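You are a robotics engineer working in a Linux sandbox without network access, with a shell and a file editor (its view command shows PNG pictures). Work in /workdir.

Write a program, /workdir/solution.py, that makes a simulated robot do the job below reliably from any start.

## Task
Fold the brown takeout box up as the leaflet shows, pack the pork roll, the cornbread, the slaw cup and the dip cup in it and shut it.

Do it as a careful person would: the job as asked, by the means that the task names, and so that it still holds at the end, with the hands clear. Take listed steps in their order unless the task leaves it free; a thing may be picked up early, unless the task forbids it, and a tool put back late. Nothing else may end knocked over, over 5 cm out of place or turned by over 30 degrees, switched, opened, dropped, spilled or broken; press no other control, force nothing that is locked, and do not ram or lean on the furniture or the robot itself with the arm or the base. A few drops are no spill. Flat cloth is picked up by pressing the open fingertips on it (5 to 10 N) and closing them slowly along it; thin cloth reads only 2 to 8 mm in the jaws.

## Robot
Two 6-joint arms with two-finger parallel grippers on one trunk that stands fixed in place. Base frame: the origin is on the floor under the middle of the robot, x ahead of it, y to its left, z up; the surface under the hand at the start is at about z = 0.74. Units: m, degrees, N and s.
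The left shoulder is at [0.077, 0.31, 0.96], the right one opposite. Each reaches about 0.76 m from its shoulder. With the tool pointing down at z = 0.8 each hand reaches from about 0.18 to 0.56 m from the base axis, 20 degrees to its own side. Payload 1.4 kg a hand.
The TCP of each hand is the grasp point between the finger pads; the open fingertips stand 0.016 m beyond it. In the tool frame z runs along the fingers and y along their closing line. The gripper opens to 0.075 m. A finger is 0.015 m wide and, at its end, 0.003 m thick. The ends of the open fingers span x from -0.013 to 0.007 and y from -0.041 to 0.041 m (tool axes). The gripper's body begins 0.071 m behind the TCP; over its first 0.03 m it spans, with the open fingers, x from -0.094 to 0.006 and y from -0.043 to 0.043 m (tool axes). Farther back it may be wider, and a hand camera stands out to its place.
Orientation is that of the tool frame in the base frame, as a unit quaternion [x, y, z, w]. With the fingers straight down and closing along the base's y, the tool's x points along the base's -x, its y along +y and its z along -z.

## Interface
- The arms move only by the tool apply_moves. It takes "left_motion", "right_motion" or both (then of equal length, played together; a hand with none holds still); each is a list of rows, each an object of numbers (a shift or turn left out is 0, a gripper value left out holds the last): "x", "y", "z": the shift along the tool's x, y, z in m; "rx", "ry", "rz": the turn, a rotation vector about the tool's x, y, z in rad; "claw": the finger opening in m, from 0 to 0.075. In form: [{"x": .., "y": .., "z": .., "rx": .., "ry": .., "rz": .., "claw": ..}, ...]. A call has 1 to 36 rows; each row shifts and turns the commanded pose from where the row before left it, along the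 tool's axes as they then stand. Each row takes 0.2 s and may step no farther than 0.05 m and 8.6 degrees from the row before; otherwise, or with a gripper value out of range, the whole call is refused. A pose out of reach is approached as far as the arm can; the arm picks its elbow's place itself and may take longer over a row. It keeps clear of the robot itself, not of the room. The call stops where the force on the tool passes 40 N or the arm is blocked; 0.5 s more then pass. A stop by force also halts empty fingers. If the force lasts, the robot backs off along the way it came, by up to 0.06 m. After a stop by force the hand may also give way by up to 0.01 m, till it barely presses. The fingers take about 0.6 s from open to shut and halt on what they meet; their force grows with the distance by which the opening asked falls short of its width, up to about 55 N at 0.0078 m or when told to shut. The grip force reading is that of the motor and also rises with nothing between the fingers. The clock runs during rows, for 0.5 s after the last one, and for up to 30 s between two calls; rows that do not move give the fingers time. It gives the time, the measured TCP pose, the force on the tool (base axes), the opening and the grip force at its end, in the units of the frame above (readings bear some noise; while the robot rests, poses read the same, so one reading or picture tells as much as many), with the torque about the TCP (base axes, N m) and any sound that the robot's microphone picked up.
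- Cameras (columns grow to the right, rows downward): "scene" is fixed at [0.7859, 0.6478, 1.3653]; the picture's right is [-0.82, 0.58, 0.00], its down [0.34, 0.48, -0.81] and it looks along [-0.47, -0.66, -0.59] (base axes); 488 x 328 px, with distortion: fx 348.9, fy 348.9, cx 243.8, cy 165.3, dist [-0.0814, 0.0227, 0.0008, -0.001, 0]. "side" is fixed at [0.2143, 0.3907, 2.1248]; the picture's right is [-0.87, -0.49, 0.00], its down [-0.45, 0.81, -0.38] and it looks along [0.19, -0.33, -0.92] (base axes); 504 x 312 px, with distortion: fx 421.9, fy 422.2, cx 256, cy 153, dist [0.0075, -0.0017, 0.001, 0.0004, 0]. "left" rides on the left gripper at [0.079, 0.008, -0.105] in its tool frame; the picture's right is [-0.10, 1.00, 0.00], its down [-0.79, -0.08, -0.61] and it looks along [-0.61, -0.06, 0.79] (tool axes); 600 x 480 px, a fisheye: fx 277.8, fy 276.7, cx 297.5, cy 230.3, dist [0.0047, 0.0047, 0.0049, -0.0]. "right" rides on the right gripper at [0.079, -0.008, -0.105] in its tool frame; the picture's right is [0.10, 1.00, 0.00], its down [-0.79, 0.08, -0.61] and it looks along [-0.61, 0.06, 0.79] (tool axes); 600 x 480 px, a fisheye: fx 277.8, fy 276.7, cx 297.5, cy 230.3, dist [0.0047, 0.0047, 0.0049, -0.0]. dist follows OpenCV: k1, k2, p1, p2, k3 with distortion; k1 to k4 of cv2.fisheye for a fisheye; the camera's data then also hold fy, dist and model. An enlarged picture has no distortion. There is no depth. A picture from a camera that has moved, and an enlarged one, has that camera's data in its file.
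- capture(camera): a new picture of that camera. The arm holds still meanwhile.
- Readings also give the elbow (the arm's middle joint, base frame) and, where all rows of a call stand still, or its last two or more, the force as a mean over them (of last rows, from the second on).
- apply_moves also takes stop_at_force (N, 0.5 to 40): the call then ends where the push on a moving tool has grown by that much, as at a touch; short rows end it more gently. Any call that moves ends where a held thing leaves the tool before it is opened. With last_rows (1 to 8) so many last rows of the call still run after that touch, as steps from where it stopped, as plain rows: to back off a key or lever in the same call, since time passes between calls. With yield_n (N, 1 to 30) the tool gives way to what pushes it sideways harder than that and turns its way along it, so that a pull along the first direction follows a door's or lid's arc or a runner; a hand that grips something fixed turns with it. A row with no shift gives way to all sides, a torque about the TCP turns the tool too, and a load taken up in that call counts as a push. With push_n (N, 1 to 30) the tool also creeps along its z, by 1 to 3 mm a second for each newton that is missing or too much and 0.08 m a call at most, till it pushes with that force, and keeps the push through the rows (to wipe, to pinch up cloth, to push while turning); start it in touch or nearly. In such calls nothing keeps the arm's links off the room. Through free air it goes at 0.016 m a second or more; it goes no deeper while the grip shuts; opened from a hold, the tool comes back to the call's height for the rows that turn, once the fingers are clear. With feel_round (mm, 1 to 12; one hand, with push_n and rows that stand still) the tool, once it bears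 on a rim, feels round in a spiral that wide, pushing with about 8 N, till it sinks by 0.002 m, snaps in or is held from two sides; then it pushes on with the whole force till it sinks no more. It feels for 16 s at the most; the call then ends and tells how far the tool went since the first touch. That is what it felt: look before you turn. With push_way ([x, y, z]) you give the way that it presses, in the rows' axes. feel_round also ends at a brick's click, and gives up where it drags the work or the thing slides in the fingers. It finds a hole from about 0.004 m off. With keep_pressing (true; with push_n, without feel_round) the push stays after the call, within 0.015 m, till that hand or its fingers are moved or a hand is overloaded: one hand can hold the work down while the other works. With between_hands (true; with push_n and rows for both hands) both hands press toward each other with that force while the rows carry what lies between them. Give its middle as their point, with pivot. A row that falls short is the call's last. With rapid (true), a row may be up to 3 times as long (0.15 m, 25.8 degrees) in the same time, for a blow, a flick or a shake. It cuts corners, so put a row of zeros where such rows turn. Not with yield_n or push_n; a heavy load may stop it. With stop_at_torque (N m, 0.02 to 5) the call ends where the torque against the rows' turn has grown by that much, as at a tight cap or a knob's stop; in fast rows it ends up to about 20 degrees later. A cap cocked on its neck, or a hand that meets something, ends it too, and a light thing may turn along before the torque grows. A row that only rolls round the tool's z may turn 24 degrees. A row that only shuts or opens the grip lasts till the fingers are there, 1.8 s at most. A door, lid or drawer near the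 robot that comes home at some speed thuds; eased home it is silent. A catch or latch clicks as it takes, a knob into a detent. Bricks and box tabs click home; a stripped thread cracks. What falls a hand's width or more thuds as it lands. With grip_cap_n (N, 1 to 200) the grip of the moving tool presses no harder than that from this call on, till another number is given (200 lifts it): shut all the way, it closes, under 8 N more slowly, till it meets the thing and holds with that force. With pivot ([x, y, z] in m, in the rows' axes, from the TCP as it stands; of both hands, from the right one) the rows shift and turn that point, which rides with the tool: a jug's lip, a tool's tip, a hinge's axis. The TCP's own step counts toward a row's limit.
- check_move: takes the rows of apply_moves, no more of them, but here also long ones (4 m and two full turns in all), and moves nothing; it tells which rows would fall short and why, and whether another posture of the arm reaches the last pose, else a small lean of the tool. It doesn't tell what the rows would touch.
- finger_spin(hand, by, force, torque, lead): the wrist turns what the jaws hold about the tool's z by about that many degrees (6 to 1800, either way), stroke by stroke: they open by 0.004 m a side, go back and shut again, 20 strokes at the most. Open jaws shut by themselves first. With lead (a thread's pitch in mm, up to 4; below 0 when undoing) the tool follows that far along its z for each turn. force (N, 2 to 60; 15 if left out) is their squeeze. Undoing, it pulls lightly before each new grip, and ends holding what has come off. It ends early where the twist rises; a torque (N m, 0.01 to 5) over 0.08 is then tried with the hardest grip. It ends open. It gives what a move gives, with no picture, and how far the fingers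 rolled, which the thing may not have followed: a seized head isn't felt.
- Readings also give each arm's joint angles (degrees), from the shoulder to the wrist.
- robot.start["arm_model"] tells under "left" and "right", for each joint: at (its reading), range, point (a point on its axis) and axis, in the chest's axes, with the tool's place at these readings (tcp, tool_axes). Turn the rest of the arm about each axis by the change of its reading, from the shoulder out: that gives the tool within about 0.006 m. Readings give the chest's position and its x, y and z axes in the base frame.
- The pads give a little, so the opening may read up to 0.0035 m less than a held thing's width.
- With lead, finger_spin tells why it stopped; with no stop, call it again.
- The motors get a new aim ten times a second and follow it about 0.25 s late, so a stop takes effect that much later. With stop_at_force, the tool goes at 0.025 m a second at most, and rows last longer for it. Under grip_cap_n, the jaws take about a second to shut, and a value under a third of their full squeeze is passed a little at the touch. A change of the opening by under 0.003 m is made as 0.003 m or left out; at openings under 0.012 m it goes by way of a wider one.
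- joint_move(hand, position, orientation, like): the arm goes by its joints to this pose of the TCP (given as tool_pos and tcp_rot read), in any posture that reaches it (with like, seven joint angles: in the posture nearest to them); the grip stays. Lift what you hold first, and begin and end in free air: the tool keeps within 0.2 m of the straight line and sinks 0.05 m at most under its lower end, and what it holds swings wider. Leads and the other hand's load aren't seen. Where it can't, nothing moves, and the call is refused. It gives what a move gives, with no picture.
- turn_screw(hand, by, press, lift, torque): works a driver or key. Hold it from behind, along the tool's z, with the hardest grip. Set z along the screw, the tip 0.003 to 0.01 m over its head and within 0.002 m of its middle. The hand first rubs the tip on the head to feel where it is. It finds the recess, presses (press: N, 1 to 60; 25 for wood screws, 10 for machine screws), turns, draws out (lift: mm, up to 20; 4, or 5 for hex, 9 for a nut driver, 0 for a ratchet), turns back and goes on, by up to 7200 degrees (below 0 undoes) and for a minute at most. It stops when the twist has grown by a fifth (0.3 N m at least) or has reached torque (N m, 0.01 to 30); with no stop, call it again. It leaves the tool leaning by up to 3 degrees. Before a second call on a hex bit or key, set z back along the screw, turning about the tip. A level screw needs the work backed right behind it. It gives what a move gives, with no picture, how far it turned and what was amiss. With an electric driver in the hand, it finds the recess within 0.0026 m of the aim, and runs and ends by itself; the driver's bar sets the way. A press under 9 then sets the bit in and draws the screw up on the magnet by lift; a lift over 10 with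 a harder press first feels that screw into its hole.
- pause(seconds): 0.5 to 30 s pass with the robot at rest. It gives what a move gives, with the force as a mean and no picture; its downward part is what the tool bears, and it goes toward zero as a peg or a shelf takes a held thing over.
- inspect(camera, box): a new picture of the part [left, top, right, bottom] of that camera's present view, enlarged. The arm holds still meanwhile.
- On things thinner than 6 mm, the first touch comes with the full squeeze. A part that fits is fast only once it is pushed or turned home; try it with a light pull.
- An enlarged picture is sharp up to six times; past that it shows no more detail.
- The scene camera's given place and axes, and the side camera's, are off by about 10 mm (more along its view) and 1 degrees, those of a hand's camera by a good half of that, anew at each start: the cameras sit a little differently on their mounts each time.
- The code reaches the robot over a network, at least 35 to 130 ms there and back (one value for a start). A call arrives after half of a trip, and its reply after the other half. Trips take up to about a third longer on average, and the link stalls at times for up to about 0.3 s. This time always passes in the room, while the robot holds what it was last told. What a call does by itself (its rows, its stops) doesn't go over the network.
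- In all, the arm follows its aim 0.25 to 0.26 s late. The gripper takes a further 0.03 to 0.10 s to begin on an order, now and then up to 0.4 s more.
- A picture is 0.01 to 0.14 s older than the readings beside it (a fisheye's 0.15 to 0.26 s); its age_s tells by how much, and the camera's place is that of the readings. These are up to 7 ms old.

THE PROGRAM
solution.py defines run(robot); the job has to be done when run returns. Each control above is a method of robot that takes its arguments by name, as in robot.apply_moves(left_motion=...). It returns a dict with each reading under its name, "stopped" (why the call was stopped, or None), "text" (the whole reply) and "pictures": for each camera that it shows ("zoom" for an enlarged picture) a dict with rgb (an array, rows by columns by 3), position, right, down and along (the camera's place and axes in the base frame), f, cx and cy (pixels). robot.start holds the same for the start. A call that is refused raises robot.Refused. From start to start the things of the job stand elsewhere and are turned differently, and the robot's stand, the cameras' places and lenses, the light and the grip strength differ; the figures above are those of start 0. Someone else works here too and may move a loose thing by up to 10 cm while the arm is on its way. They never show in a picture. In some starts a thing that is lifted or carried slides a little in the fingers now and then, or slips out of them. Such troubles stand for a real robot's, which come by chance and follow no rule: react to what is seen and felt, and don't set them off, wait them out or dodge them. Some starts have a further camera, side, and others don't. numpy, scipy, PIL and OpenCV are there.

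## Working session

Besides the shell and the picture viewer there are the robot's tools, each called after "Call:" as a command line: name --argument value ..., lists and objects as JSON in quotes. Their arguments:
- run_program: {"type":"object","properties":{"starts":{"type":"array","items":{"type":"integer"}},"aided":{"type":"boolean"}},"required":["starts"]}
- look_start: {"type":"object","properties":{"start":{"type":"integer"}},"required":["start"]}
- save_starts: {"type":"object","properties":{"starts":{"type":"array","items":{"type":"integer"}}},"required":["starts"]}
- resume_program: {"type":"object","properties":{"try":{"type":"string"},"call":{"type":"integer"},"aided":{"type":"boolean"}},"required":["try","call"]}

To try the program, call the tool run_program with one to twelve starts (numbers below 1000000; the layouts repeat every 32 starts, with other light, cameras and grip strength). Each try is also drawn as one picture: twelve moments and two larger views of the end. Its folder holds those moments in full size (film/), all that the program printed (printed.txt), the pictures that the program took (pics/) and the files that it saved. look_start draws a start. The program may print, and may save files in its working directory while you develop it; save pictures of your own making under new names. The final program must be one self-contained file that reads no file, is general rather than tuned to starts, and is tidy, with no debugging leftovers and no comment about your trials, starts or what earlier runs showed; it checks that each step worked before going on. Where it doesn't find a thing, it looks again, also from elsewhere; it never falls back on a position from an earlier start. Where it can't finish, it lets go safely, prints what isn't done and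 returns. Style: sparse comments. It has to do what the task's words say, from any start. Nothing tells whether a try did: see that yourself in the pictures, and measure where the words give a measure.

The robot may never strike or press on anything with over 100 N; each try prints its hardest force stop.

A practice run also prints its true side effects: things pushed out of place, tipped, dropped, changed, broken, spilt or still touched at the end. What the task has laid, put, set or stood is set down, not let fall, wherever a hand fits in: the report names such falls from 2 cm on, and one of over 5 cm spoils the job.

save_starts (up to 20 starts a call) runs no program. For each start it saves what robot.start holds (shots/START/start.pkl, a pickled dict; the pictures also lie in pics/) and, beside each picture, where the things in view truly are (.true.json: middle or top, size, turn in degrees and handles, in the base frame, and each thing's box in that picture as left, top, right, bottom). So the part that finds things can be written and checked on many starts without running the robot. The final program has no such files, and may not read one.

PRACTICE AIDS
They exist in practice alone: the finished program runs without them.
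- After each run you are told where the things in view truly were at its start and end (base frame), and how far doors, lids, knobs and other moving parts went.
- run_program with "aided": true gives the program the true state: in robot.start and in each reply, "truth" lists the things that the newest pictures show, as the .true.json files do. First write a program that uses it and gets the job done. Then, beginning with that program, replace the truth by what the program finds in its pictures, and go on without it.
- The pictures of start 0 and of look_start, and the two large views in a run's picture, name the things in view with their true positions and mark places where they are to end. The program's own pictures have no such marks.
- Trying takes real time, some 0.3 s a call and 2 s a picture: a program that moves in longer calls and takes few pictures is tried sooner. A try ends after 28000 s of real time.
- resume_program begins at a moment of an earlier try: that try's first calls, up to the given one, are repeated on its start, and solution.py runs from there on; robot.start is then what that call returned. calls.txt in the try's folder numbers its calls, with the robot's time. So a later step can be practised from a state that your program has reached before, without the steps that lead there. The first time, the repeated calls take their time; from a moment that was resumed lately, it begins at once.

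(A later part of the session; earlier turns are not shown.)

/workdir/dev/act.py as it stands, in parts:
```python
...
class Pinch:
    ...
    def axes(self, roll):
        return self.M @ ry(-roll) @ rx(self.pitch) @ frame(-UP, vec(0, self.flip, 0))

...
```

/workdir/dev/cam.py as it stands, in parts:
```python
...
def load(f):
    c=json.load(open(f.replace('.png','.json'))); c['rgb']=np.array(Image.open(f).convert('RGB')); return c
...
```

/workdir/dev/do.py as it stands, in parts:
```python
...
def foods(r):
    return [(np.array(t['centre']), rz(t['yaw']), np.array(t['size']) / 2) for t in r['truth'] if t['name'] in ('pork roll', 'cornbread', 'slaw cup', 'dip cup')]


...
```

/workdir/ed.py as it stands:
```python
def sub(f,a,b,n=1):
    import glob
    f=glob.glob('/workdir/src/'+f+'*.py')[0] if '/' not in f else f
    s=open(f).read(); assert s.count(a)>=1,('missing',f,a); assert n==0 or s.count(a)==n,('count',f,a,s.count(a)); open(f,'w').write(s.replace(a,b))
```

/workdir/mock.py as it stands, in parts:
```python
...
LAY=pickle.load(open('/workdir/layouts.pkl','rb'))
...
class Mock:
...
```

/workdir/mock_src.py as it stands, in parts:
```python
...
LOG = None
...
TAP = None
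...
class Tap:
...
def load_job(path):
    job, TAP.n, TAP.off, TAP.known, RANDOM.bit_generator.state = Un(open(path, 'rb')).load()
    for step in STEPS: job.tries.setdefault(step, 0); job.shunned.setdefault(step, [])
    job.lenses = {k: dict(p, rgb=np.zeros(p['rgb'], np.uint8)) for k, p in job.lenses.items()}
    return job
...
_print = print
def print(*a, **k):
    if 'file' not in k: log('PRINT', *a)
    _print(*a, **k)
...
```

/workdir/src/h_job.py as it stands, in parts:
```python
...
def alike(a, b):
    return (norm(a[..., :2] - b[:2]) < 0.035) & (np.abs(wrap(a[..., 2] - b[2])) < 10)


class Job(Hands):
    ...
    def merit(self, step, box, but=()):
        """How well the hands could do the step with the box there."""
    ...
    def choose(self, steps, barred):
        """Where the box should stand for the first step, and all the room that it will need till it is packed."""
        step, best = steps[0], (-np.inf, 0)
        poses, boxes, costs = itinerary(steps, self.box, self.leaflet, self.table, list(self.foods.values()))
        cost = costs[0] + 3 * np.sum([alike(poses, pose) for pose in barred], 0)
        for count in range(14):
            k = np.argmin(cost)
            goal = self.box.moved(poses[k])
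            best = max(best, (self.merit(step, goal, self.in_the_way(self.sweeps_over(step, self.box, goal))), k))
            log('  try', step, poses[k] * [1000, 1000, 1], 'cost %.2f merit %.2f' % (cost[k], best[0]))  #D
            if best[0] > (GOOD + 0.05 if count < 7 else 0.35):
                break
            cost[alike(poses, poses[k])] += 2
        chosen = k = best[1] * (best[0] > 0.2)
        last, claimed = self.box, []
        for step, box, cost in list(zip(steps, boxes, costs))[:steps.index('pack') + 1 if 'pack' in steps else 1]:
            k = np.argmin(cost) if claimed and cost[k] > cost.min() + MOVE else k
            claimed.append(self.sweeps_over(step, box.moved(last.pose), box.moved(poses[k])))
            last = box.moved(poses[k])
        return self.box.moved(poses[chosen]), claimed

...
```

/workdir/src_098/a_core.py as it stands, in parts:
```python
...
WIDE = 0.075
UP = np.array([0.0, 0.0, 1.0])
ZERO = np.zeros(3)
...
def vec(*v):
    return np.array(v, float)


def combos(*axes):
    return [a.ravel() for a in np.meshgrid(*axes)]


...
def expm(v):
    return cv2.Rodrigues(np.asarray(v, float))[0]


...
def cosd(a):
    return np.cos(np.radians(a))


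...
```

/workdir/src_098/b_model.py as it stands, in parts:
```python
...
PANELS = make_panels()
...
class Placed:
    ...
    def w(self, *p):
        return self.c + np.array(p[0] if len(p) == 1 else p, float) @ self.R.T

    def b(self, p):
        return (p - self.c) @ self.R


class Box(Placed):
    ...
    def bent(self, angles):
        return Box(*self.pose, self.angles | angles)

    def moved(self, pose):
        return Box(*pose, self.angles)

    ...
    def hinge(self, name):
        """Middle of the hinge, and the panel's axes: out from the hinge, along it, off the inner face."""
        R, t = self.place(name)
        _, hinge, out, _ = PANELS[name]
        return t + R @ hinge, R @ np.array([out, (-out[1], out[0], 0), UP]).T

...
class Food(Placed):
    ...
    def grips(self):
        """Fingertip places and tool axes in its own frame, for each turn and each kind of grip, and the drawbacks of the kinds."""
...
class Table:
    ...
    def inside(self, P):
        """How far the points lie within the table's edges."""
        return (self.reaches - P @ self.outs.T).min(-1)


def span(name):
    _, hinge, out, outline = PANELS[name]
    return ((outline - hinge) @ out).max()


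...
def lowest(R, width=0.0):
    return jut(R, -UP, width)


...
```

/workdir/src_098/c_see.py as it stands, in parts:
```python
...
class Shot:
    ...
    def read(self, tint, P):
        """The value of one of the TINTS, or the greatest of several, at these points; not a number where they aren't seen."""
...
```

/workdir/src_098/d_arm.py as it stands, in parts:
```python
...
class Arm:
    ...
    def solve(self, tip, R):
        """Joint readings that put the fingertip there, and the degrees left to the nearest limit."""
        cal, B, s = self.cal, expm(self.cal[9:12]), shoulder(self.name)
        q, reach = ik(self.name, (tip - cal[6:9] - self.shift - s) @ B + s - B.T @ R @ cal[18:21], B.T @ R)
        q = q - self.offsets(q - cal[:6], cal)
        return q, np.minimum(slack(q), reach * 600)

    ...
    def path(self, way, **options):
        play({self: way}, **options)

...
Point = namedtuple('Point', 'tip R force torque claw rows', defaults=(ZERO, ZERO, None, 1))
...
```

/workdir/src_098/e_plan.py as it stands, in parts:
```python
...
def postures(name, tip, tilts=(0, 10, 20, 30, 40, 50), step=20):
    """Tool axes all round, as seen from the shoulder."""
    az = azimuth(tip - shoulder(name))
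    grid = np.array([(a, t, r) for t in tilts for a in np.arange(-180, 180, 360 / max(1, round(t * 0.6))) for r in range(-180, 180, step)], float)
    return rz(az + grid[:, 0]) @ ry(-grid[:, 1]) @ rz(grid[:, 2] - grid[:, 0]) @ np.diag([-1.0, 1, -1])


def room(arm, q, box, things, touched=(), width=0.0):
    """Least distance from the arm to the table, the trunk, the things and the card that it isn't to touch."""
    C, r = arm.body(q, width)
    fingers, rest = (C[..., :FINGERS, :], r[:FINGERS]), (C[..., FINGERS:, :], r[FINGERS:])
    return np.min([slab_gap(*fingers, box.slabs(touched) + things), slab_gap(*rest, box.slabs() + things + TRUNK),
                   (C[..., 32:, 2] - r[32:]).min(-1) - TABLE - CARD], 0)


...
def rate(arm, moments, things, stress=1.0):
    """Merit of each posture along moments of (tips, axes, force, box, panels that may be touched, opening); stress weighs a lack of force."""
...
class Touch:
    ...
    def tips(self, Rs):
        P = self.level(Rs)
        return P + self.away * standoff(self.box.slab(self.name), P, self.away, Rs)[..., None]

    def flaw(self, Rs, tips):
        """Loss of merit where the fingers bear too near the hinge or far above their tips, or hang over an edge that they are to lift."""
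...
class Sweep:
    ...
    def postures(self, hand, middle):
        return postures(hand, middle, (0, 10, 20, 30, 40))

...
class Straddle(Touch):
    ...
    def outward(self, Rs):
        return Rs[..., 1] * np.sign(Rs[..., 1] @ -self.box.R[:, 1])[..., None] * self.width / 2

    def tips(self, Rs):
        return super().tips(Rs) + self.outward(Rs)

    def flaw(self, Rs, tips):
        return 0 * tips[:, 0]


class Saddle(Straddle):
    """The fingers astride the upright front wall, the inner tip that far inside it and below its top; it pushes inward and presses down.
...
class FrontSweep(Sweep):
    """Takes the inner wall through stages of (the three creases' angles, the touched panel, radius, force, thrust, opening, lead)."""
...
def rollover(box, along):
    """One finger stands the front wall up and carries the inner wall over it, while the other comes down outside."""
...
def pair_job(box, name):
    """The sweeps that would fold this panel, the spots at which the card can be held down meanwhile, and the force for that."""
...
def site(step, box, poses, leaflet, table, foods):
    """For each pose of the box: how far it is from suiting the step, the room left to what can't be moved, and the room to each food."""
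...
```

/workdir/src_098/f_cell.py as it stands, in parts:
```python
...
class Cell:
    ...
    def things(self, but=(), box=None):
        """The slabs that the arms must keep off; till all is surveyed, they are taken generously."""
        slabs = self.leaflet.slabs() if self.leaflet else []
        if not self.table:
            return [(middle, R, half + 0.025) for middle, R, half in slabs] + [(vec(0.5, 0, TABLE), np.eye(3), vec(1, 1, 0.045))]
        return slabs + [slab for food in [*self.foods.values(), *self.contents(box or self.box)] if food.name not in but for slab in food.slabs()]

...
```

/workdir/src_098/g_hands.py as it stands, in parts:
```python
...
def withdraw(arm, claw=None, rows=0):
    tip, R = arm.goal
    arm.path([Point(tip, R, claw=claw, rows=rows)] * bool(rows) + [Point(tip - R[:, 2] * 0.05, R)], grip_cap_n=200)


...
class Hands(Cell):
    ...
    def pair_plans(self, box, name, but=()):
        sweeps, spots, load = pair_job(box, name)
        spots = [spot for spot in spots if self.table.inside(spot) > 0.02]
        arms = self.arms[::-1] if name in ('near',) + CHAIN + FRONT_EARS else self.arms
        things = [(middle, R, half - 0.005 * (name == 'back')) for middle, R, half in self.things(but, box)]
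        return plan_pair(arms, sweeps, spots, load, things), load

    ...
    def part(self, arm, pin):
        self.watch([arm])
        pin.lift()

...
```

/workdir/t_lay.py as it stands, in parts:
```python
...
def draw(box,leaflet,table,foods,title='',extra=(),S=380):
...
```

```bash
cd /workdir && cat > p1.py <<'EOF'
from ed import sub
sub('e','''    """The fingers astride the upright front wall, the inner tip that far inside it and below its top; it pushes inward and presses down.
    It pushes little once the top crease has given, since a front wall that leans inward swings the ears into the inner wall's way."""

    def __init__(self, box, along, inside, below, width, push, press):
        angle = np.degrees(np.arctan2(inside, -below))
        super().__init__(box.bent({'front': 90, 'top': min(angle, 90), 'inner': max(angle - 90, 0)}), 'inner', 0.03, along, 0, 0, width)
        O, M = self.box.hinge('front')
        self.P, self.rounds = O + M @ vec(span('front') - below, along, inside), 4
        self.force, self.inward = M @ vec(-press, 0, push), M[:, 2]
''','''    """The fingers astride the upright front wall, the inner tip that far inside it and below its top; it pushes inward and presses down.
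    It pushes little once the top crease has given, since a front wall that leans inward swings the ears into the inner wall's way.
    The hand leans, so that the outer finger is low enough to keep the front wall from springing back."""

    def __init__(self, box, along, inside, below, outside, push, press, lead):
        angle, width = np.degrees(np.arctan2(inside, -below)), (inside + outside) / cosd(lead)
        super().__init__(box.bent({'front': 90, 'top': min(angle, 90), 'inner': max(angle - 90, 0)}), 'inner', 0.03, along, 0, 0, width)
        O, M = self.box.hinge('front')
        self.P, self.rounds, self.turn = O + M @ vec(span('front') - below, along, inside), 4, expm(-M[:, 1] * np.radians(lead))
        self.force, self.inward = M @ vec(-press, 0, push), M[:, 2]
''')
sub('e','''    stops = [(18, -13, 45, 7, 5)] * (not hooked) + [(21, -7, 42, 4.5, 9), (23, 0, 40, 0.4, 10), (30, -3, 46, 4, 2), (33, 8, 46, 0.2, 6), (32, 21, 41, 0.3, 8)]
    stops = [stop for stop in stops if np.degrees(np.arctan2(stop[0], -stop[1])) > top + inner + 8]
    stops = [(-1, -8, 50, 2, 0), (8, -13, 50, 2, 0), (19, -11, 46, 3, 2)] * hooked + stops + [(31, 33, 37, 0.2, 7), (31, 43, 37, 0.2, 5)]
    return FrontSweep(box, along, stages, [Saddle(box, along, *vec(*stop[:3]) / 1000, *stop[3:]) for stop in stops])
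''','''    if hooked:
        stops = [(-2, -9, 30, 2, 0, 30), (12, -13, 21, 2, 0, 32), (25, -11, 7, 2, 0, 32), (27, 0, 5, 0.4, 7, 24)]
    else:
        stops = [(18, -13, 27, 7, 5, 9), (21, -7, 20, 4.5, 9, 15), (23, 0, 14, 0.4, 10, 19), (26, 0, 7, 0.1, 3, 19)]
    stops += [(28, 9, 6, 0.2, 8, 15), (30, 21, 6, 0.3, 8, 9), (31, 33, 6, 0.2, 7, 3), (31, 43, 6, 0.2, 5, 0)]
    return FrontSweep(box, along, stages, [Saddle(box, along, *vec(*stop[:3]) / 1000, *stop[3:]) for stop in stops])
''')
sub('e','''              for k, (share, width, lead) in enumerate(((0, 0, 30), (0.3, 0, 25), (0.65, 0.03, 15), (1, 0.05, 5)))]''',
'''              for k, (share, width, lead) in enumerate(((0, 0, 30), (0.3, 0, 25), (0.65, 0.02 if hooked else 0.03, 25 if hooked else 15), (1, 0.03 if hooked else 0.05, 25 if hooked else 5)))]''')
sub('g','''Saddle(self.box, last.along, 0.0085, 0.042, 0.01, 0, 1)''','''Saddle(self.box, last.along, 0.0085, 0.042, 0.0015, 0, 1, 0)''')
sub('g','''        arm.path([Point(arm.pos, R, claw=0.045, rows=5), Point(tip + UP * 0.06, R)], grip_cap_n=200)
        self.part(arm, pin)
        if self.clicks''','''        arm.path([Point(arm.pos, R, claw=0.045 if self.clicks >= 2 else WIDE, rows=5), Point(tip + UP * 0.06, R)], grip_cap_n=200)
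        self.part(arm, pin)
        if self.clicks''')
sub('h','''                    withdraw(arm, min(WIDE, arm.width + 0.02) if arm.width > 0.0015 else None, 4)''',
'''                    withdraw(arm, None if arm.width < 0.0015 else min(WIDE, arm.width + 0.02) if self.packed else WIDE, 4)''')
EOF
PYTHONPATH=. python3 p1.py && cat ld.py && cat > t30.py <<'EOF'
exec(open('ld.py').read())
box=Box(0.4,0,180,{'front':48,'top':5,'inner':10,'near':88,'far':88})
for ang in ({},{'top':48,'inner':35}):
    sw=rollover(box.bent(ang),0)
    R=sw.postures('left',None)[5]
    for t in sw.touches:
        Q=t.turn@R; tip=t.tips(Q); o=t.outward(Q)
        _print(np.round(box.b(tip-o)[1:]*1000+[91.5,0]),np.round(box.b(tip+o)[1:]*1000+[91.5,0]),round(t.width*1000),np.round(Q[:,2]@box.R,2))
EOF
python3 t30.py; cat t_lay.py | head -40
```

```text
import sys,os
_argv=sys.argv[:]; sys.argv=sys.argv[:1]
exec(open('/workdir/mock.py').read().split("if __name__")[0])
os.chdir('/workdir'); sys.argv=_argv
def notes(run):
    f=open(f'/workdir/runs/{run}/notes.pkl','rb')
    while True:
        try: yield Un(f).load()
        except EOFError: return
[-55.  60.] [-55.  60.] 0 [-0.   0.5 -0.9]
[-35.  69.] [-35.  69.] 0 [ 0.   0.4 -0.9]
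[-16.  75.] [-45.  67.] 30 [ 0.   0.3 -1. ]
[ 4. 76.] [-45.  72.] 50 [ 0.   0.1 -1. ]
[18. 68.] [-27.  75.] 46 [ 0.  -0.2 -1. ]
[21. 62.] [-20.  73.] 42 [-0.  -0.3 -1. ]
[23. 55.] [-14.  68.] 39 [ 0.  -0.3 -0.9]
[26. 55.] [-7. 67.] 35 [ 0.  -0.3 -0.9]
[28. 46.] [-6. 55.] 35 [-0.  -0.3 -1. ]
[30. 34.] [-6. 40.] 36 [ 0.  -0.2 -1. ]
[31. 22.] [-6. 24.] 37 [ 0.  -0.1 -1. ]
[31. 12.] [-6. 12.] 37 [ 0.  0. -1.]
[-36.  36.] [-36.  36.] 0 [-0.   0.5 -0.9]
[-28.  42.] [-28.  42.] 0 [-0.   0.4 -0.9]
[-15.  46.] [-33.  38.] 20 [-0.   0.4 -0.9]
[-3. 47.] [-31.  35.] 30 [-0.   0.4 -0.9]
[-2. 65.] [-30.  81.] 32 [ 0.  -0.5 -0.9]
[12. 69.] [-21.  89.] 39 [-0.  -0.5 -0.8]
[25. 67.] [-7. 87.] 38 [-0.  -0.5 -0.8]
[27. 55.] [-5. 70.] 35 [-0.  -0.4 -0.9]
[28. 46.] [-6. 55.] 35 [-0.  -0.3 -1. ]
[30. 34.] [-6. 40.] 36 [ 0.  -0.2 -1. ]
[31. 22.] [-6. 24.] 37 [ 0.  -0.1 -1. ]
[31. 12.] [-6. 12.] 37 [ 0.  0. -1.]
exec(open('/workdir/ld.py').read())
from PIL import Image
def draw(box,leaflet,table,foods,title='',extra=(),S=380):
    im=np.full((int(1.3*S),int(1.5*S),3),255,np.uint8)
    def px(P): P=np.atleast_2d(P); return np.int32(np.c_[(0.75-P[:,1])*S,(1.15-P[:,0])*S])
    def slab(s,col,th=1):
        m,R,h=s; C=m+np.array([(i,j,k) for i in(-1,1) for j in(-1,1) for k in(-1,1)])*h@R.T
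        cv2.polylines(im,[cv2.convexHull(px(C))],True,col,th)
    o,r=table.outs,np.minimum(table.reaches,2)
    cv2.polylines(im,[px([o[i]*r[i]+o[(i+1)%4]*r[(i+1)%4] for i in range(4)])],True,(0,0,0),2)
    for s in TRUNK: slab(s,(120,120,120))
    for s in leaflet.slabs(): slab(s,(0,0,255))
    for s in extra: slab(s,(255,150,255))
    for s in box.shape(): slab(s,(160,100,30))
    for f in foods.values():
        for s in f.slabs(): slab(s,{'pork roll':(90,90,90),'cornbread':(220,180,0),'slaw cup':(0,180,0),'dip cup':(220,0,0)}[f.name],2)
    for n in SIDE: cv2.circle(im,tuple(px(shoulder(n))[0]),int(0.5*S),(200,200,200),1)
    cv2.putText(im,title,(5,20),0,0.6,(0,0,0),2)
    return im
if __name__=='__main__':
    ims=[]
    for n in map(int,sys.argv[1:]):
        l=LAY[n]; ims.append(draw(Box(*l['box']),Leaflet(*l['leaflet']),table_of(l),{k:Food(k,*v) for k,v in l['foods'].items()},str(n)))
    while len(ims)%3: ims.append(ims[0]*0)
    Image.fromarray(np.vstack([np.hstack(ims[i:i+3]) for i in range(0,len(ims),3)])).save('m.png')
```

```bash
cd /workdir && cat > p2.py <<'EOF'
from ed import sub
sub('e','expm(-M[:, 1] * np.radians(lead))','expm(M[:, 1] * np.radians(lead))')
sub('e','(12, -13, 21, 2, 0, 32), (25, -11, 7, 2, 0, 32)','(10, -11, 25, 2, 0, 33), (25, -11, 7, 2, 0, 33)')
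EOF
PYTHONPATH=. python3 p2.py && python3 t30.py | tr '\n' ';' | cut -c1-1500; cat > t31.py <<'EOF'
__name__='x'
exec(open('/workdir/t_lay.py').read())
ims=[]
for a in sys.argv[1:]:
    run,ck,lay=a.split(':'); m=Mock(int(lay)); TAP=Tap(m); LOG=open('/tmp/t20.log','w')
    job=m.job=load_job('/workdir/runs/%s/ck_%s.pkl'%(run,ck))
    ims.append(draw(job.box,job.leaflet,job.table,job.foods,a))
while len(ims)%3: ims.append(ims[0]*0)
Image.fromarray(np.vstack([np.hstack(ims[i:i+3]) for i in range(0,len(ims),3)])).save('/workdir/m.png')
EOF
ls runs/098_start38/ck*; python3 t31.py 098_start39:65:7 098_start39:401:7 098_start39:503:7 098_start42:66:10 098_start42:560:10 098_start38:896:6
```

```text
[-55.  60.] [-55.  60.] 0 [-0.   0.5 -0.9];[-35.  69.] [-35.  69.] 0 [ 0.   0.4 -0.9];[-16.  75.] [-45.  67.] 30 [ 0.   0.3 -1. ];[ 4. 76.] [-45.  72.] 50 [ 0.   0.1 -1. ];[18. 68.] [-27.  61.] 46 [-0.   0.2 -1. ];[21. 62.] [-20.  51.] 42 [ 0.   0.3 -1. ];[23. 55.] [-14.  43.] 39 [-0.   0.3 -0.9];[26. 55.] [-7. 44.] 35 [-0.   0.3 -0.9];[28. 46.] [-6. 37.] 35 [ 0.   0.3 -1. ];[30. 34.] [-6. 28.] 36 [-0.   0.2 -1. ];[31. 22.] [-6. 20.] 37 [-0.   0.1 -1. ];[31. 12.] [-6. 12.] 37 [ 0.  0. -1.];[-36.  36.] [-36.  36.] 0 [-0.   0.5 -0.9];[-28.  42.] [-28.  42.] 0 [-0.   0.4 -0.9];[-15.  46.] [-33.  38.] 20 [-0.   0.4 -0.9];[-3. 47.] [-31.  35.] 30 [-0.   0.4 -0.9];[-2. 65.] [-30.  48.] 32 [-0.   0.5 -0.9];[10. 67.] [-25.  44.] 42 [-0.   0.5 -0.8];[25. 67.] [-7. 46.] 38 [-0.   0.5 -0.8];[27. 55.] [-5. 41.] 35 [ 0.   0.4 -0.9];[28. 46.] [-6. 37.] 35 [ 0.   0.3 -1. ];[30. 34.] [-6. 28.] 36 [-0.   0.2 -1. ];[31. 22.] [-6. 20.] 37 [-0.   0.1 -1. ];[31. 12.] [-6. 12.] 37 [ 0.  0. -1.];
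runs/098_start38/ck_148.pkl
runs/098_start38/ck_183.pkl
runs/098_start38/ck_228.pkl
runs/098_start38/ck_299.pkl
runs/098_start38/ck_375.pkl
runs/098_start38/ck_406.pkl
runs/098_start38/ck_435.pkl
runs/098_start38/ck_485.pkl
runs/098_start38/ck_560.pkl
runs/098_start38/ck_64.pkl
runs/098_start38/ck_649.pkl
runs/098_start38/ck_690.pkl
runs/098_start38/ck_733.pkl
runs/098_start38/ck_830.pkl
runs/098_start38/ck_840.pkl
runs/098_start38/ck_870.pkl
runs/098_start38/ck_896.pkl
```

View /workdir/m.png

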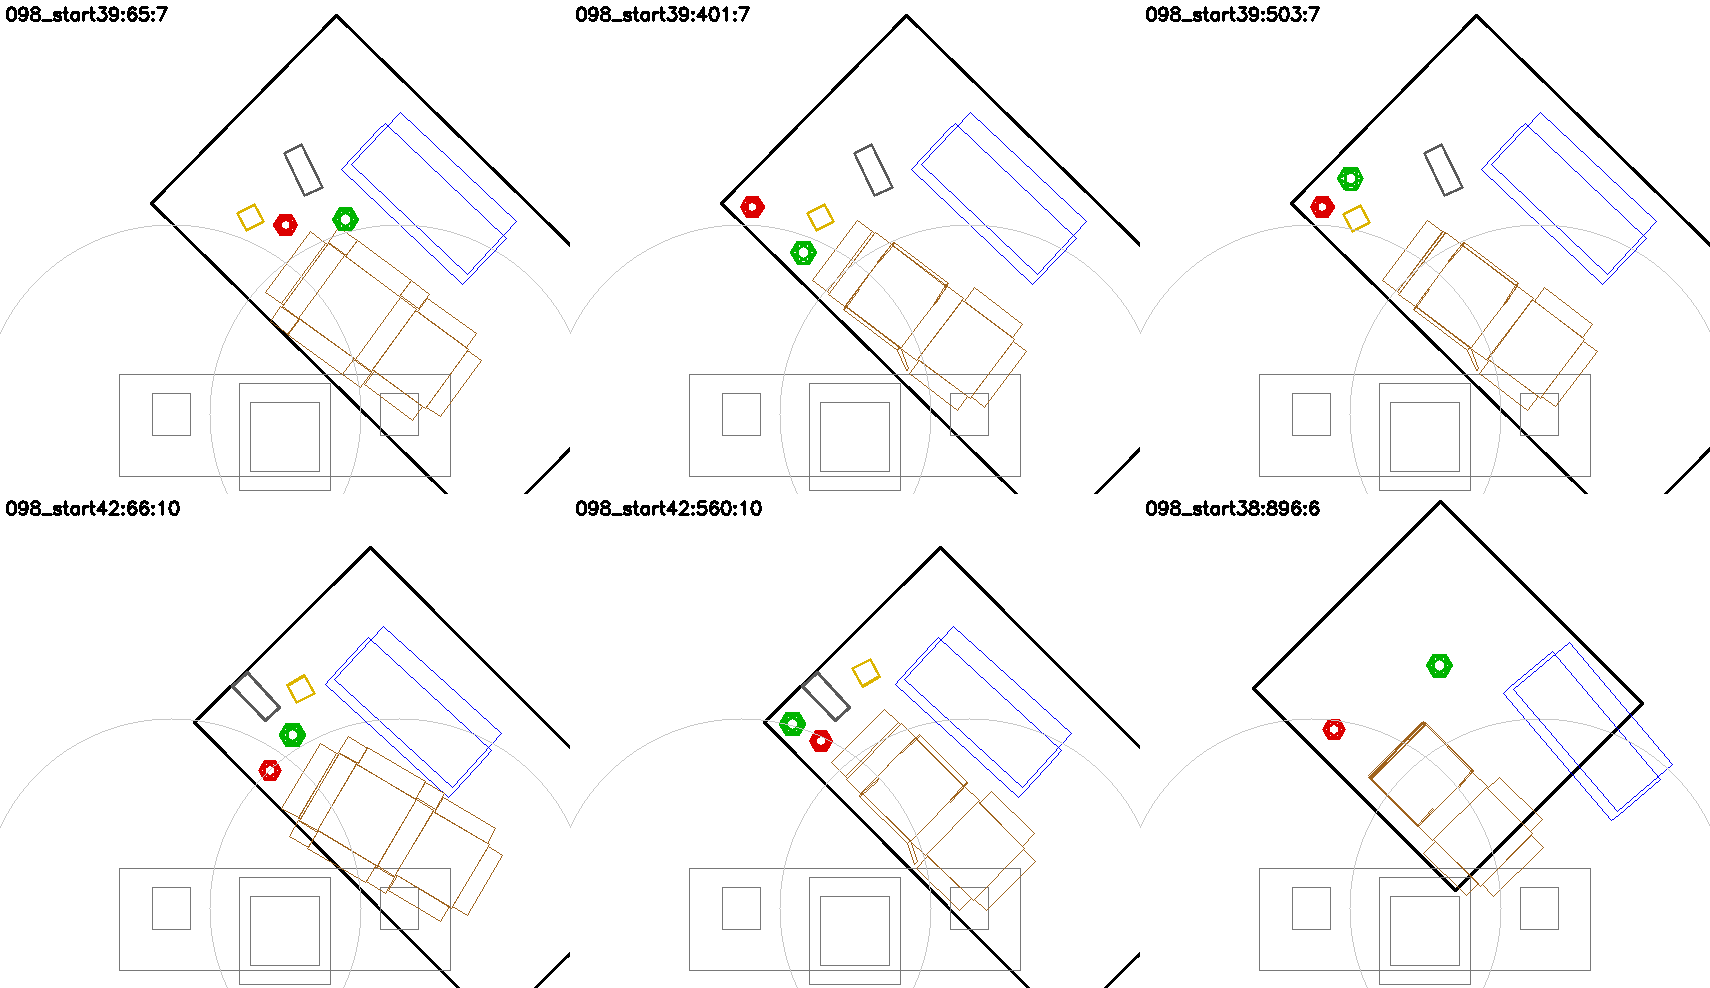

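```bash
cd /workdir && cat > t32.py <<'EOF'
exec(open('/workdir/ld.py').read())
def best(job,food,but=()):
    tips,Rs,flaws=food.grips(); things=job.things([food.name,*but])
    for arm in job.arms:
        P,Q=food.w(tips).reshape(-1,3),(food.R@Rs).reshape(-1,3,3)
        sc=rate(arm,[(P+UP*z,Q,ZERO,job.box,(),food.wide) for z in (0,0.025,0.05)],things).reshape(len(tips),-1)
        i,k=np.unravel_index(np.argmax(sc-flaws),sc.shape)
        q,lee=arm.solve(P,Q); j=np.argmax(lee)
        ok=lee>5
        rm=room(arm,q[ok],job.box,things,(),food.wide) if ok.any() else [-1]
        _print('  ',food.name,np.round(food.pose*[1000,1000,1]),arm.name,'%.2f flaw %.2f'%(sc[i,k],flaws[k]),np.round((food.R@Rs)[i,k][:,2],2),'max lee %.1f'%lee[j],'n',ok.sum(),'room %.1f'%(max(rm)*1000))
for a in sys.argv[1:]:
    run,ck,lay=a.split(':'); m=Mock(int(lay)); TAP=Tap(m); LOG=open('/tmp/t20.log','w')
    job=m.job=load_job('/workdir/runs/%s/ck_%s.pkl'%(run,ck)); _print(a, {k:np.round(np.array(v)*[1000,1000,1]) for k,v in LAY[int(lay)]['foods'].items()})
    for f in job.foods.values(): best(job,f)
EOF
python3 t32.py 098_start39:503:7 098_start42:560:10 098_start38:896:6; grep -n "slaw" runs/098_start38/log.txt | head -12 | cut -c1-150
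python3 - <<'EOF'
import pickle,numpy as np
L=pickle.load(open('/workdir/layouts.pkl','rb'))
for n,l in L.items():
    r={k[:4]:round(min(np.hypot(v[0]-0.06,v[1]-s*0.3) for s in (1,-1)),3) for k,v in l['foods'].items()}
    if max(r.values())>0.62: print(n,{k:float(v) for k,v in r.items()})
EOF
```

```text
098_start39:503:7 {'pork roll': array([ 688.,  -54., -154.]), 'cornbread': array([564.,  89., 116.]), 'slaw cup': array([ 557., -166.,  140.]), 'dip cup': array([543.,  -3.,  26.])}
   cornbread [575. 180.  27.] right 0.29 flaw 1.03 [ 0.7  0.5 -0.6] max lee 17.6 n 13 room 19.0
   cornbread [575. 180.  27.] left 1.00 flaw 0.10 [ 0.4  0.2 -0.9] max lee 71.1 n 372 room 42.5
   slaw cup [680. 195.  60.] right -83.33 flaw 0.00 [ 0.  0. -1.] max lee -49.2 n 0 room -1000.0
   slaw cup [680. 195.  60.] left 1.00 flaw 0.17 [ 0.6 -0.3 -0.7] max lee 51.4 n 44 room 29.3
   dip cup [605. 270.  30.] right -83.33 flaw 0.00 [ 0.  0. -1.] max lee -43.9 n 0 room -1000.0
   dip cup [605. 270.  30.] left 1.00 flaw 0.10 [ 0.3  0.2 -0.9] max lee 70.2 n 151 room 38.3
   pork roll [702. -49.  26.] right 1.00 flaw 0.79 [ 0.7  0.3 -0.7] max lee 37.7 n 18 room 19.0
   pork roll [702. -49.  26.] left -83.33 flaw 0.00 [ 0.  0. -1.] max lee -30.9 n 0 room -1000.0
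098_start42:560:10 {'pork roll': array([ 624.,   74., -140.]), 'cornbread': array([ 643.,  -43., -152.]), 'slaw cup': array([523., -24.,  13.]), 'dip cup': array([430.,  37., -69.])}
   cornbread [680. -30.  29.] right 0.67 flaw 0.19 [ 0.7  0.4 -0.7] max lee 38.6 n 50 room 30.2
   cornbread [680. -30.  29.] left 0.40 flaw 1.33 [ 0.5 -0.7 -0.6] max lee 15.8 n 6 room 4.9
   slaw cup [545. 165.  15.] right 1.00 flaw 0.37 [ 0.5  0.5 -0.7] max lee 27.7 n 16 room 13.8
   slaw cup [545. 165.  15.] left 1.00 flaw 0.00 [ 0.  0. -1.] max lee 74.4 n 306 room 47.3
   dip cup [500.  90.   0.] right 1.00 flaw 0.12 [ 0.4  0.2 -0.9] max lee 65.4 n 86 room 29.5
   dip cup [500.  90.   0.] left 1.00 flaw 0.00 [ 0.  0. -1.] max lee 75.3 n 337 room 31.2
   pork roll [617.  76.  43.] right 0.74 flaw 0.19 [ 0.5  0.5 -0.7] max lee 52.2 n 31 room 31.9
   pork roll [617.  76.  43.] left 1.00 flaw 0.65 [ 0.6  0.4 -0.7] max lee 22.4 n 41 room 34.5
098_start38:896:6 {'pork roll': array([ 667.,  291., -144.]), 'cornbread': array([629., 144.,  48.]), 'slaw cup': array([703., -32., 156.]), 'dip cup': array([ 538.,  196., -148.])}
   slaw cup [698. -38.   0.] right -0.21 flaw 0.22 [ 0.7  0.4 -0.6] max lee 14.3 n 6 room -2.5
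   slaw cup [698. -38.   0.] left -83.33 flaw 0.00 [ 0.  0. -1.] max lee -3.2 n 0 room -1000.0
   dip cup [530. 240.   0.] right -83.33 flaw 0.00 [ 0.  0. -1.] max lee 1.7 n 0 room -1000.0
   dip cup [530. 240.   0.] left 1.00 flaw 0.00 [ 0.  0. -1.] max lee 74.4 n 358 room 42.8
16: FOOD 64 slaw cup err [-2.2 -2.8 0. ] 0.82 149 
264: shelf slaw cup () 4 6 -inf
265: shelf slaw cup () 3 6 -inf
266: shelf slaw cup () 1 6 -inf
267: shelf slaw cup ['cornbread'] 4 6 -inf
268: shelf slaw cup ['cornbread'] 3 6 -inf
269: shelf slaw cup ['cornbread'] 1 6 -inf
277: shelf slaw cup () 4 6 -inf
278: shelf slaw cup () 3 6 -inf
279: shelf slaw cup () 1 6 -inf
280: shelf slaw cup ['cornbread'] 4 6 -inf
281: shelf slaw cup ['cornbread'] 3 6 -inf
0 {'pork': 0.562, 'corn': 0.713, 'slaw': 0.677, 'dip ': 0.584}
1 {'pork': 0.474, 'corn': 0.577, 'slaw': 0.653, 'dip ': 0.464}
3 {'pork': 0.469, 'corn': 0.55, 'slaw': 0.662, 'dip ': 0.57}
4 {'pork': 0.585, 'corn': 0.697, 'slaw': 0.506, 'dip ': 0.682}
6 {'pork': 0.607, 'corn': 0.59, 'slaw': 0.697, 'dip ': 0.489}
7 {'pork': 0.674, 'corn': 0.546, 'slaw': 0.515, 'dip ': 0.567}
8 {'pork': 0.504, 'corn': 0.599, 'slaw': 0.67, 'dip ': 0.687}
10 {'pork': 0.608, 'corn': 0.637, 'slaw': 0.539, 'dip ': 0.454}
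11 {'pork': 0.51, 'corn': 0.654, 'slaw': 0.594, 'dip ': 0.596}
12 {'pork': 0.506, 'corn': 0.576, 'slaw': 0.685, 'dip ': 0.376}
14 {'pork': 0.462, 'corn': 0.611, 'slaw': 0.66, 'dip ': 0.373}
15 {'pork': 0.544, 'corn': 0.454, 'slaw': 0.557, 'dip ': 0.67}
16 {'pork': 0.731, 'corn': 0.682, 'slaw': 0.622, 'dip ': 0.548}
20 {'pork': 0.578, 'corn': 0.685, 'slaw': 0.5, 'dip ': 0.577}
22 {'pork': 0.492, 'corn': 0.371, 'slaw': 0.626, 'dip ': 0.581}
24 {'pork': 0.468, 'corn': 0.655, 'slaw': 0.634, 'dip ': 0.344}
25 {'pork': 0.593, 'corn': 0.707, 'slaw': 0.458, 'dip ': 0.635}
28 {'pork': 0.466, 'corn': 0.562, 'slaw': 0.662, 'dip ': 0.56}
31 {'pork': 0.646, 'corn': 0.636, 'slaw': 0.455, 'dip ': 0.38}
```

```bash
cd /workdir && cat > p3.py <<'EOF'
from ed import sub
sub('b',"alongs = (0, -0.02, 0.02, -0.04, 0.04) if self.long else (0, -0.006) if self.round else (0, -0.012, -0.022)",
 "alongs = (0, -0.02, 0.02, -0.04, 0.04) if self.long else (0, -0.004, -0.008) if self.round else (0, -0.012, -0.022)")
sub('b',"combos(np.arange(-30, 56, 6.0), range(len(askew)), alongs)","combos(np.r_[-30:49:6, 51.0, 54, 57], range(len(askew)), alongs)")
sub('b',"""        low = 0.008 + lowest(Rs, self.size[1] + 0.012)
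""","""        low = np.maximum(0.008 + lowest(Rs, self.size[1] + 0.012), np.minimum(0.033 - Rs[:, 2] @ LENS, self.size[2] * 0.6))
""")
sub('b',"""[(-45, 0, -125, 32), (-45, 0, -165, 30), (-82, 0, -116, 17), (85, 0, -132, 20)]""","""[(-45, 0, -125, 32), (-45, 0, -165, 30), (-82, 0, -116, 17), (*LENS * 1000, 20)]""")
sub('a',"""WRIST = np""","""LENS = np.array([0.085, 0.0, -0.132])
WRIST = np""")
EOF
PYTHONPATH=. python3 p3.py; cat build.py | head -40; grep -n "mock_src" *.py | head -5
```

```text
#!/usr/bin/env python3
# build.py dev [tail text from stdin] | final
import sys, glob, re
src = ''.join(open(f).read() for f in sorted(glob.glob('/workdir/src/?_*.py')))
def dev(tail=''): return src + open('/workdir/dbg/dbg.py').read() + tail
def final(): return ''.join(l for l in src.splitlines(True) if not l.rstrip().endswith('#D'))
if __name__ == '__main__':
    text = final() if sys.argv[1] == 'final' else dev(' '.join(sys.argv[2:]).replace('\\n', '\n') + '\n')
    compile(text, 'solution.py', 'exec')
    open('/workdir/solution.py', 'w').write(text); print(len(text.splitlines()), 'lines')
mock.py:5:exec(compile(build.dev(),'/workdir/mock_src.py','exec')); open('/workdir/mock_src.py','w').write(build.dev())
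nt.py:5:open('/workdir/mock_src.py','w').write(build.dev()); exec(compile(build.dev(),'/workdir/mock_src.py','exec'))
```

```bash
cd /workdir && cat > t33.py <<'EOF'
exec(open('/workdir/ld.py').read())
import time as T
for a in sys.argv[1:]:
    run,ck,lay,step=a.split(':'); step=step.replace('_',' '); m=Mock(int(lay)); TAP=Tap(m); LOG=open('/tmp/t20.log','w')
    job=m.job=load_job('/workdir/runs/%s/ck_%s.pkl'%(run,ck)); box=job.box; _print(a,np.round(box.pose*[1000,1000,1]),{k:round(v) for k,v in box.angles.items() if abs(v)>3})
    poses=np.c_[(*combos(np.arange(0.25,0.58,0.02),np.arange(-0.33,0.26,0.02),np.arange(103,200,8.0)),)]
    far,gap,rooms=site(step,box,poses,job.leaflet,job.table,list(job.foods.values()))
    over=np.array([job.table.inside(box.moved(p).w(PANELS['base'][3])).min() for p in poses])
    t2=copy.copy(job.table); t2.reaches=t2.reaches+0.04
    gap2=site(step,box,poses,job.leaflet,t2,[])[1]
    ok=(gap2>0.005)&(rooms.min(0)>0.012)
    idx=np.nonzero(ok)[0]; idx=idx[np.argsort(far[idx])]; seen=[]
    _print('n',len(idx))
    for i in idx:
        if any(alike(poses[i],p) for p in seen): continue
        seen.append(poses[i]); t=T.time()
        _print('  ',np.round(poses[i]*[1000,1000,1]),'far %.2f gap %.0f over %.0f'%(far[i],gap[i]*1000,over[i]*1000),'merit %.2f'%job.merit(step,box.moved(poses[i])),'%.1fs'%(T.time()-t))
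        if len(seen)>13: break
EOF
python3 t32.py 098_start38:896:6 098_start39:503:7 | grep -v "83.33"; python3 t33.py 098_start39:401:7:near_back_ear 098_start42:560:10:near_back_ear
```

```text
098_start38:896:6 {'pork roll': array([ 667.,  291., -144.]), 'cornbread': array([629., 144.,  48.]), 'slaw cup': array([703., -32., 156.]), 'dip cup': array([ 538.,  196., -148.])}
   slaw cup [698. -38.   0.] right 0.72 flaw 0.22 [ 0.7  0.4 -0.6] max lee 23.5 n 30 room 8.9
   slaw cup [698. -38.   0.] left 0.05 flaw 0.47 [ 0.7 -0.4 -0.5] max lee 6.1 n 1 room 0.6
   dip cup [530. 240.   0.] right -1.51 flaw 0.47 [ 0.6  0.6 -0.5] max lee 8.7 n 3 room -18.1
   dip cup [530. 240.   0.] left 1.00 flaw 0.00 [ 0.  0. -1.] max lee 74.4 n 605 room 42.8
098_start39:503:7 {'pork roll': array([ 688.,  -54., -154.]), 'cornbread': array([564.,  89., 116.]), 'slaw cup': array([ 557., -166.,  140.]), 'dip cup': array([543.,  -3.,  26.])}
   cornbread [575. 180.  27.] right 0.42 flaw 0.58 [ 0.7  0.4 -0.6] max lee 22.8 n 35 room 19.0
   cornbread [575. 180.  27.] left 1.00 flaw 0.10 [ 0.4  0.2 -0.9] max lee 71.1 n 456 room 42.5
   slaw cup [680. 195.  60.] left 1.00 flaw 0.17 [ 0.6 -0.3 -0.7] max lee 59.7 n 111 room 29.7
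   dip cup [605. 270.  30.] left 1.00 flaw 0.10 [ 0.3  0.2 -0.9] max lee 70.5 n 287 room 38.3
   pork roll [702. -49.  26.] right 0.63 flaw 0.22 [ 0.7  0.3 -0.6] max lee 43.0 n 37 room 19.0
098_start39:401:7:near_back_ear [ 370. -108.  143.] {'near': 81, 'near back ear': -30, 'near front ear': 89, 'far': 82, 'far back ear': 86, 'far front ear': 87}
n 141
   [ 450. -170.  119.] far 0.46 gap 7 over 125 merit 0.33 2.1s
   [ 430. -130.  103.] far 0.51 gap 10 over 71 merit 0.44 2.1s
   [ 450. -190.  135.] far 0.63 gap 6 over 160 merit 0.31 1.0s
   [410. -90. 103.] far 0.78 gap 9 over 29 merit 0.38 2.3s
   [ 430. -130.  143.] far 0.81 gap 27 over 94 merit 0.29 1.2s
   [ 410. -170.  111.] far 0.83 gap 15 over 90 merit 0.22 2.0s
   [ 410. -130.  119.] far 0.93 gap 49 over 69 merit 0.23 2.1s
   [ 410. -210.  119.] far 0.95 gap 9 over 125 merit 0.22 1.1s
   [ 390. -130.  103.] far 0.96 gap 6 over 43 merit 0.26 2.1s
   [ 410. -170.  127.] far 1.00 gap 44 over 106 merit 0.11 1.1s
   [ 410. -170.  143.] far 1.07 gap 18 over 107 merit -1.00 0.5s
   [ 410. -210.  135.] far 1.09 gap 27 over 146 merit -1.00 0.5s
   [ 410. -250.  135.] far 1.15 gap 15 over 174 merit 0.02 0.9s
   [ 370. -190.  103.] far 1.17 gap 12 over 71 merit -1.00 0.6s
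098_start42:560:10:near_back_ear [ 372. -152.  135.] {'near': 81, 'near back ear': -26, 'near front ear': 94, 'far': 77, 'far back ear': 87, 'far front ear': 88}
n 10
   [ 390. -130.  119.] far 1.16 gap 9 over 28 merit 0.20 1.3s
   [ 390. -170.  127.] far 1.23 gap 5 over 66 merit -0.02 1.1s
   [ 370. -110.  143.] far 1.50 gap 3 over 8 merit -1.00 0.4s
```

```bash
cd /workdir && cat > t34.py <<'EOF'
exec(open('/workdir/ld.py').read())
def why(job,box,name):
    sweeps,spots,load=pair_job(box,name); things=job.things((),box)
    for arm in job.arms:
        for sw in sweeps:
            first,middle=sw.touches[0],sw.touches[len(sw.touches)//2].P
            Rs=sw.postures(arm.name,middle); axes=[t.turn@Rs for t in sw.touches]; tips=[t.tips(R) for t,R in zip(sw.touches,axes)]
            entry=tips[0]+first.away*0.012-axes[0][...,2]*0.045
            mom=[(entry,axes[0],ZERO,first.box,(),0),(tips[0]+first.away*0.012,axes[0],ZERO,first.box,sw.touched,0)]+[(tip,R,t.force,t.box,sw.touched,0) for tip,R,t in zip(tips,axes,sw.touches)]
            flaws=np.array([t.flaw(R,tip) for tip,R,t in zip(tips,axes,sw.touches)])
            each=np.array([rate(arm,[m],things) for m in mom])
            sc=each.min(0)-flaws[1:].max(0)-0.1*(1+axes[0][:,2,2]); i=np.argmax(sc)
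            lee=[arm.solve(m[0][i],m[1][i])[1] for m in mom]
            _print('   ',arm.name,'%.2f'%sc[i],'each',np.round(each[:,i],1),'lee',np.round(lee).astype(int),'flaw %.2f'%flaws[1:,i].max(),'z',np.round(Rs[i][:,2],1))
    _print('    pair',[(round(p.merit,2),round(p.option.merit,2),p.option.arm.name) for p in job.pair_plans(box,name)[0][:3]])
m=Mock(7); TAP=Tap(m); LOG=open('/tmp/t20.log','w')
job=m.job=load_job('/workdir/runs/098_start39/ck_401.pkl')
for p in ((0.45,-0.17,119),(0.43,-0.13,143),(0.41,-0.17,127),(0.37,-0.108,143)):
    b=job.box.moved(p); _print(p, np.round(b.hinge('near back ear')[0],3)); why(job,b,'near back ear')
EOF
python3 t34.py
```

```text
(0.45, -0.17, 119) [ 0.3 -0.1  0.8]
    right 0.48 each [1.  1.  1.  1.  1.  1.  1.  1.  1.  1.  1.  0.9] lee [36 45 46 54 44 35 31 30 32 39 30 23] flaw 0.43 z [ 0.   0.2 -1. ]
    right 0.54 each [1. 1. 1. 1. 1. 1. 1. 1. 1. 1. 1. 1.] lee [53 52 49 41 32 27 24 23 25 30 37 45] flaw 0.46 z [ 0.3  0.1 -0.9]
    left 0.41 each [0.9 1.  1.  1.  1.  0.8 0.6 0.9 1.  1.  1.  0.8] lee [13 19 21 32 40 47 52 57 39 24 15 12] flaw 0.19 z [-0.1 -0.5 -0.9]
    left 0.43 each [1.  1.  1.  1.  1.  0.9 1.  1.  1.  1.  1.  1. ] lee [52 58 60 61 66 73 70 53 38 25 16 14] flaw 0.44 z [ 0.1 -0.5 -0.9]
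    pair [(np.float64(0.33), np.float64(0.54), 'right'), (np.float64(0.29), np.float64(0.5), 'right'), (np.float64(0.27), np.float64(0.48), 'right')]
(0.43, -0.13, 143) [ 0.3 -0.1  0.8]
    right 0.21 each [1.  1.  1.  1.  0.9 1.  1.  1.  1.  1.  1.  0.8] lee [46 50 49 40 35 33 35 41 35 27 21 18] flaw 0.64 z [-0.3  0.2 -0.9]
    right 0.49 each [1. 1. 1. 1. 1. 1. 1. 1. 1. 1. 1. 1.] lee [46 44 42 35 29 27 27 30 36 44 52 53] flaw 0.51 z [ 0.   0.2 -1. ]
    left -0.27 each [1.  1.  1.  1.  0.4 0.3 0.8 1.  1.  1.  1.  1. ] lee [55 57 58 67 73 69 51 35 22 14 14 22] flaw 0.55 z [ 0.1 -0.5 -0.9]
    left -0.12 each [0.5 0.5 0.5 0.9 1.  0.7 0.5 1.  1.  1.  1.  1. ] lee [46 54 57 59 67 71 68 51 36 27 28 37] flaw 0.54 z [-0.  -0.6 -0.8]
    pair [(np.float64(0.29), np.float64(0.49), 'right')]
(0.41, -0.17, 127) [ 0.3 -0.1  0.8]
    right 0.31 each [1.  1.  1.  1.  1.  0.9 1.  1.  1.  1.  1.  1. ] lee [40 50 51 45 37 32 31 33 38 28 21 16] flaw 0.62 z [-0.3  0.2 -0.9]
    right 0.34 each [1. 1. 1. 1. 1. 1. 1. 1. 1. 1. 1. 1.] lee [45 48 46 39 31 27 28 30 35 42 44 46] flaw 0.65 z [-0.2  0.3 -0.9]
    left -0.29 each [1.  0.3 0.3 0.9 0.9 0.6 0.6 1.  1.  1.  1.  1. ] lee [35 36 36 44 54 63 62 48 34 24 21 27] flaw 0.56 z [-0.2 -0.6 -0.8]
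    left -0.18 each [1.  1.  0.4 0.8 1.  1.  0.5 1.  1.  1.  0.7 1. ] lee [46 49 49 55 60 65 65 47 29 14 10 15] flaw 0.57 z [-0.2 -0.6 -0.8]
    pair [(np.float64(0.11), np.float64(0.34), 'right'), (np.float64(0.07), np.float64(0.31), 'right'), (np.float64(-0.0), np.float64(0.25), 'right')]
(0.37, -0.108, 143) [ 0.2 -0.1  0.8]
    right -1.41 each [ 0.1 -0.1 -0.6 -0.7 -0.4 -0.4  0.9  1.   1.   1.   1.   1. ] lee [32 42 43 49 42 36 34 37 44 44 34 24] flaw 0.75 z [-0.3 -0.  -0.9]
    right -1.39 each [ 1.   0.2  0.2 -0.5 -0.2  0.5  1.   1.   1.   1.   1.   1. ] lee [31 42 42 48 42 39 39 44 42 35 29 24] flaw 0.88 z [-0.5  0.2 -0.9]
    left -1.18 each [ 1.   0.1 -0.4 -0.4 -0.1 -0.3 -0.2  0.6  1.   1.   1.   1. ] lee [41 42 42 52 60 67 68 54 44 40 46 57] flaw 0.70 z [-0.2 -0.6 -0.8]
    left -1.55 each [ 0.8 -0.4 -0.1 -0.7  0.1  0.1  0.6  1.   1.   1.   1.   1. ] lee [45 48 48 54 58 62 56 37 22 18 18 28] flaw 0.86 z [-0.4 -0.5 -0.8]
    pair []
```

```bash
cd /workdir; ls pics start0/pics | head -30; ls runs/00[1-3]*/pics 2>/dev/null | head -20
```

```text
pics:

start0/pics:
000_left.json
000_left.png
000_right.json
000_right.png
000_scene.json
000_scene.png
000_side.json
000_side.png
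000_left.json
000_left.png
000_right.json
000_right.png
000_scene.json
000_scene.png
000_side.json
000_side.png
001_zoom.json
001_zoom.png
002_zoom.json
002_zoom.png
003_zoom.json
003_zoom.png
004_zoom.json
004_zoom.png
005_zoom.json
005_zoom.png
```

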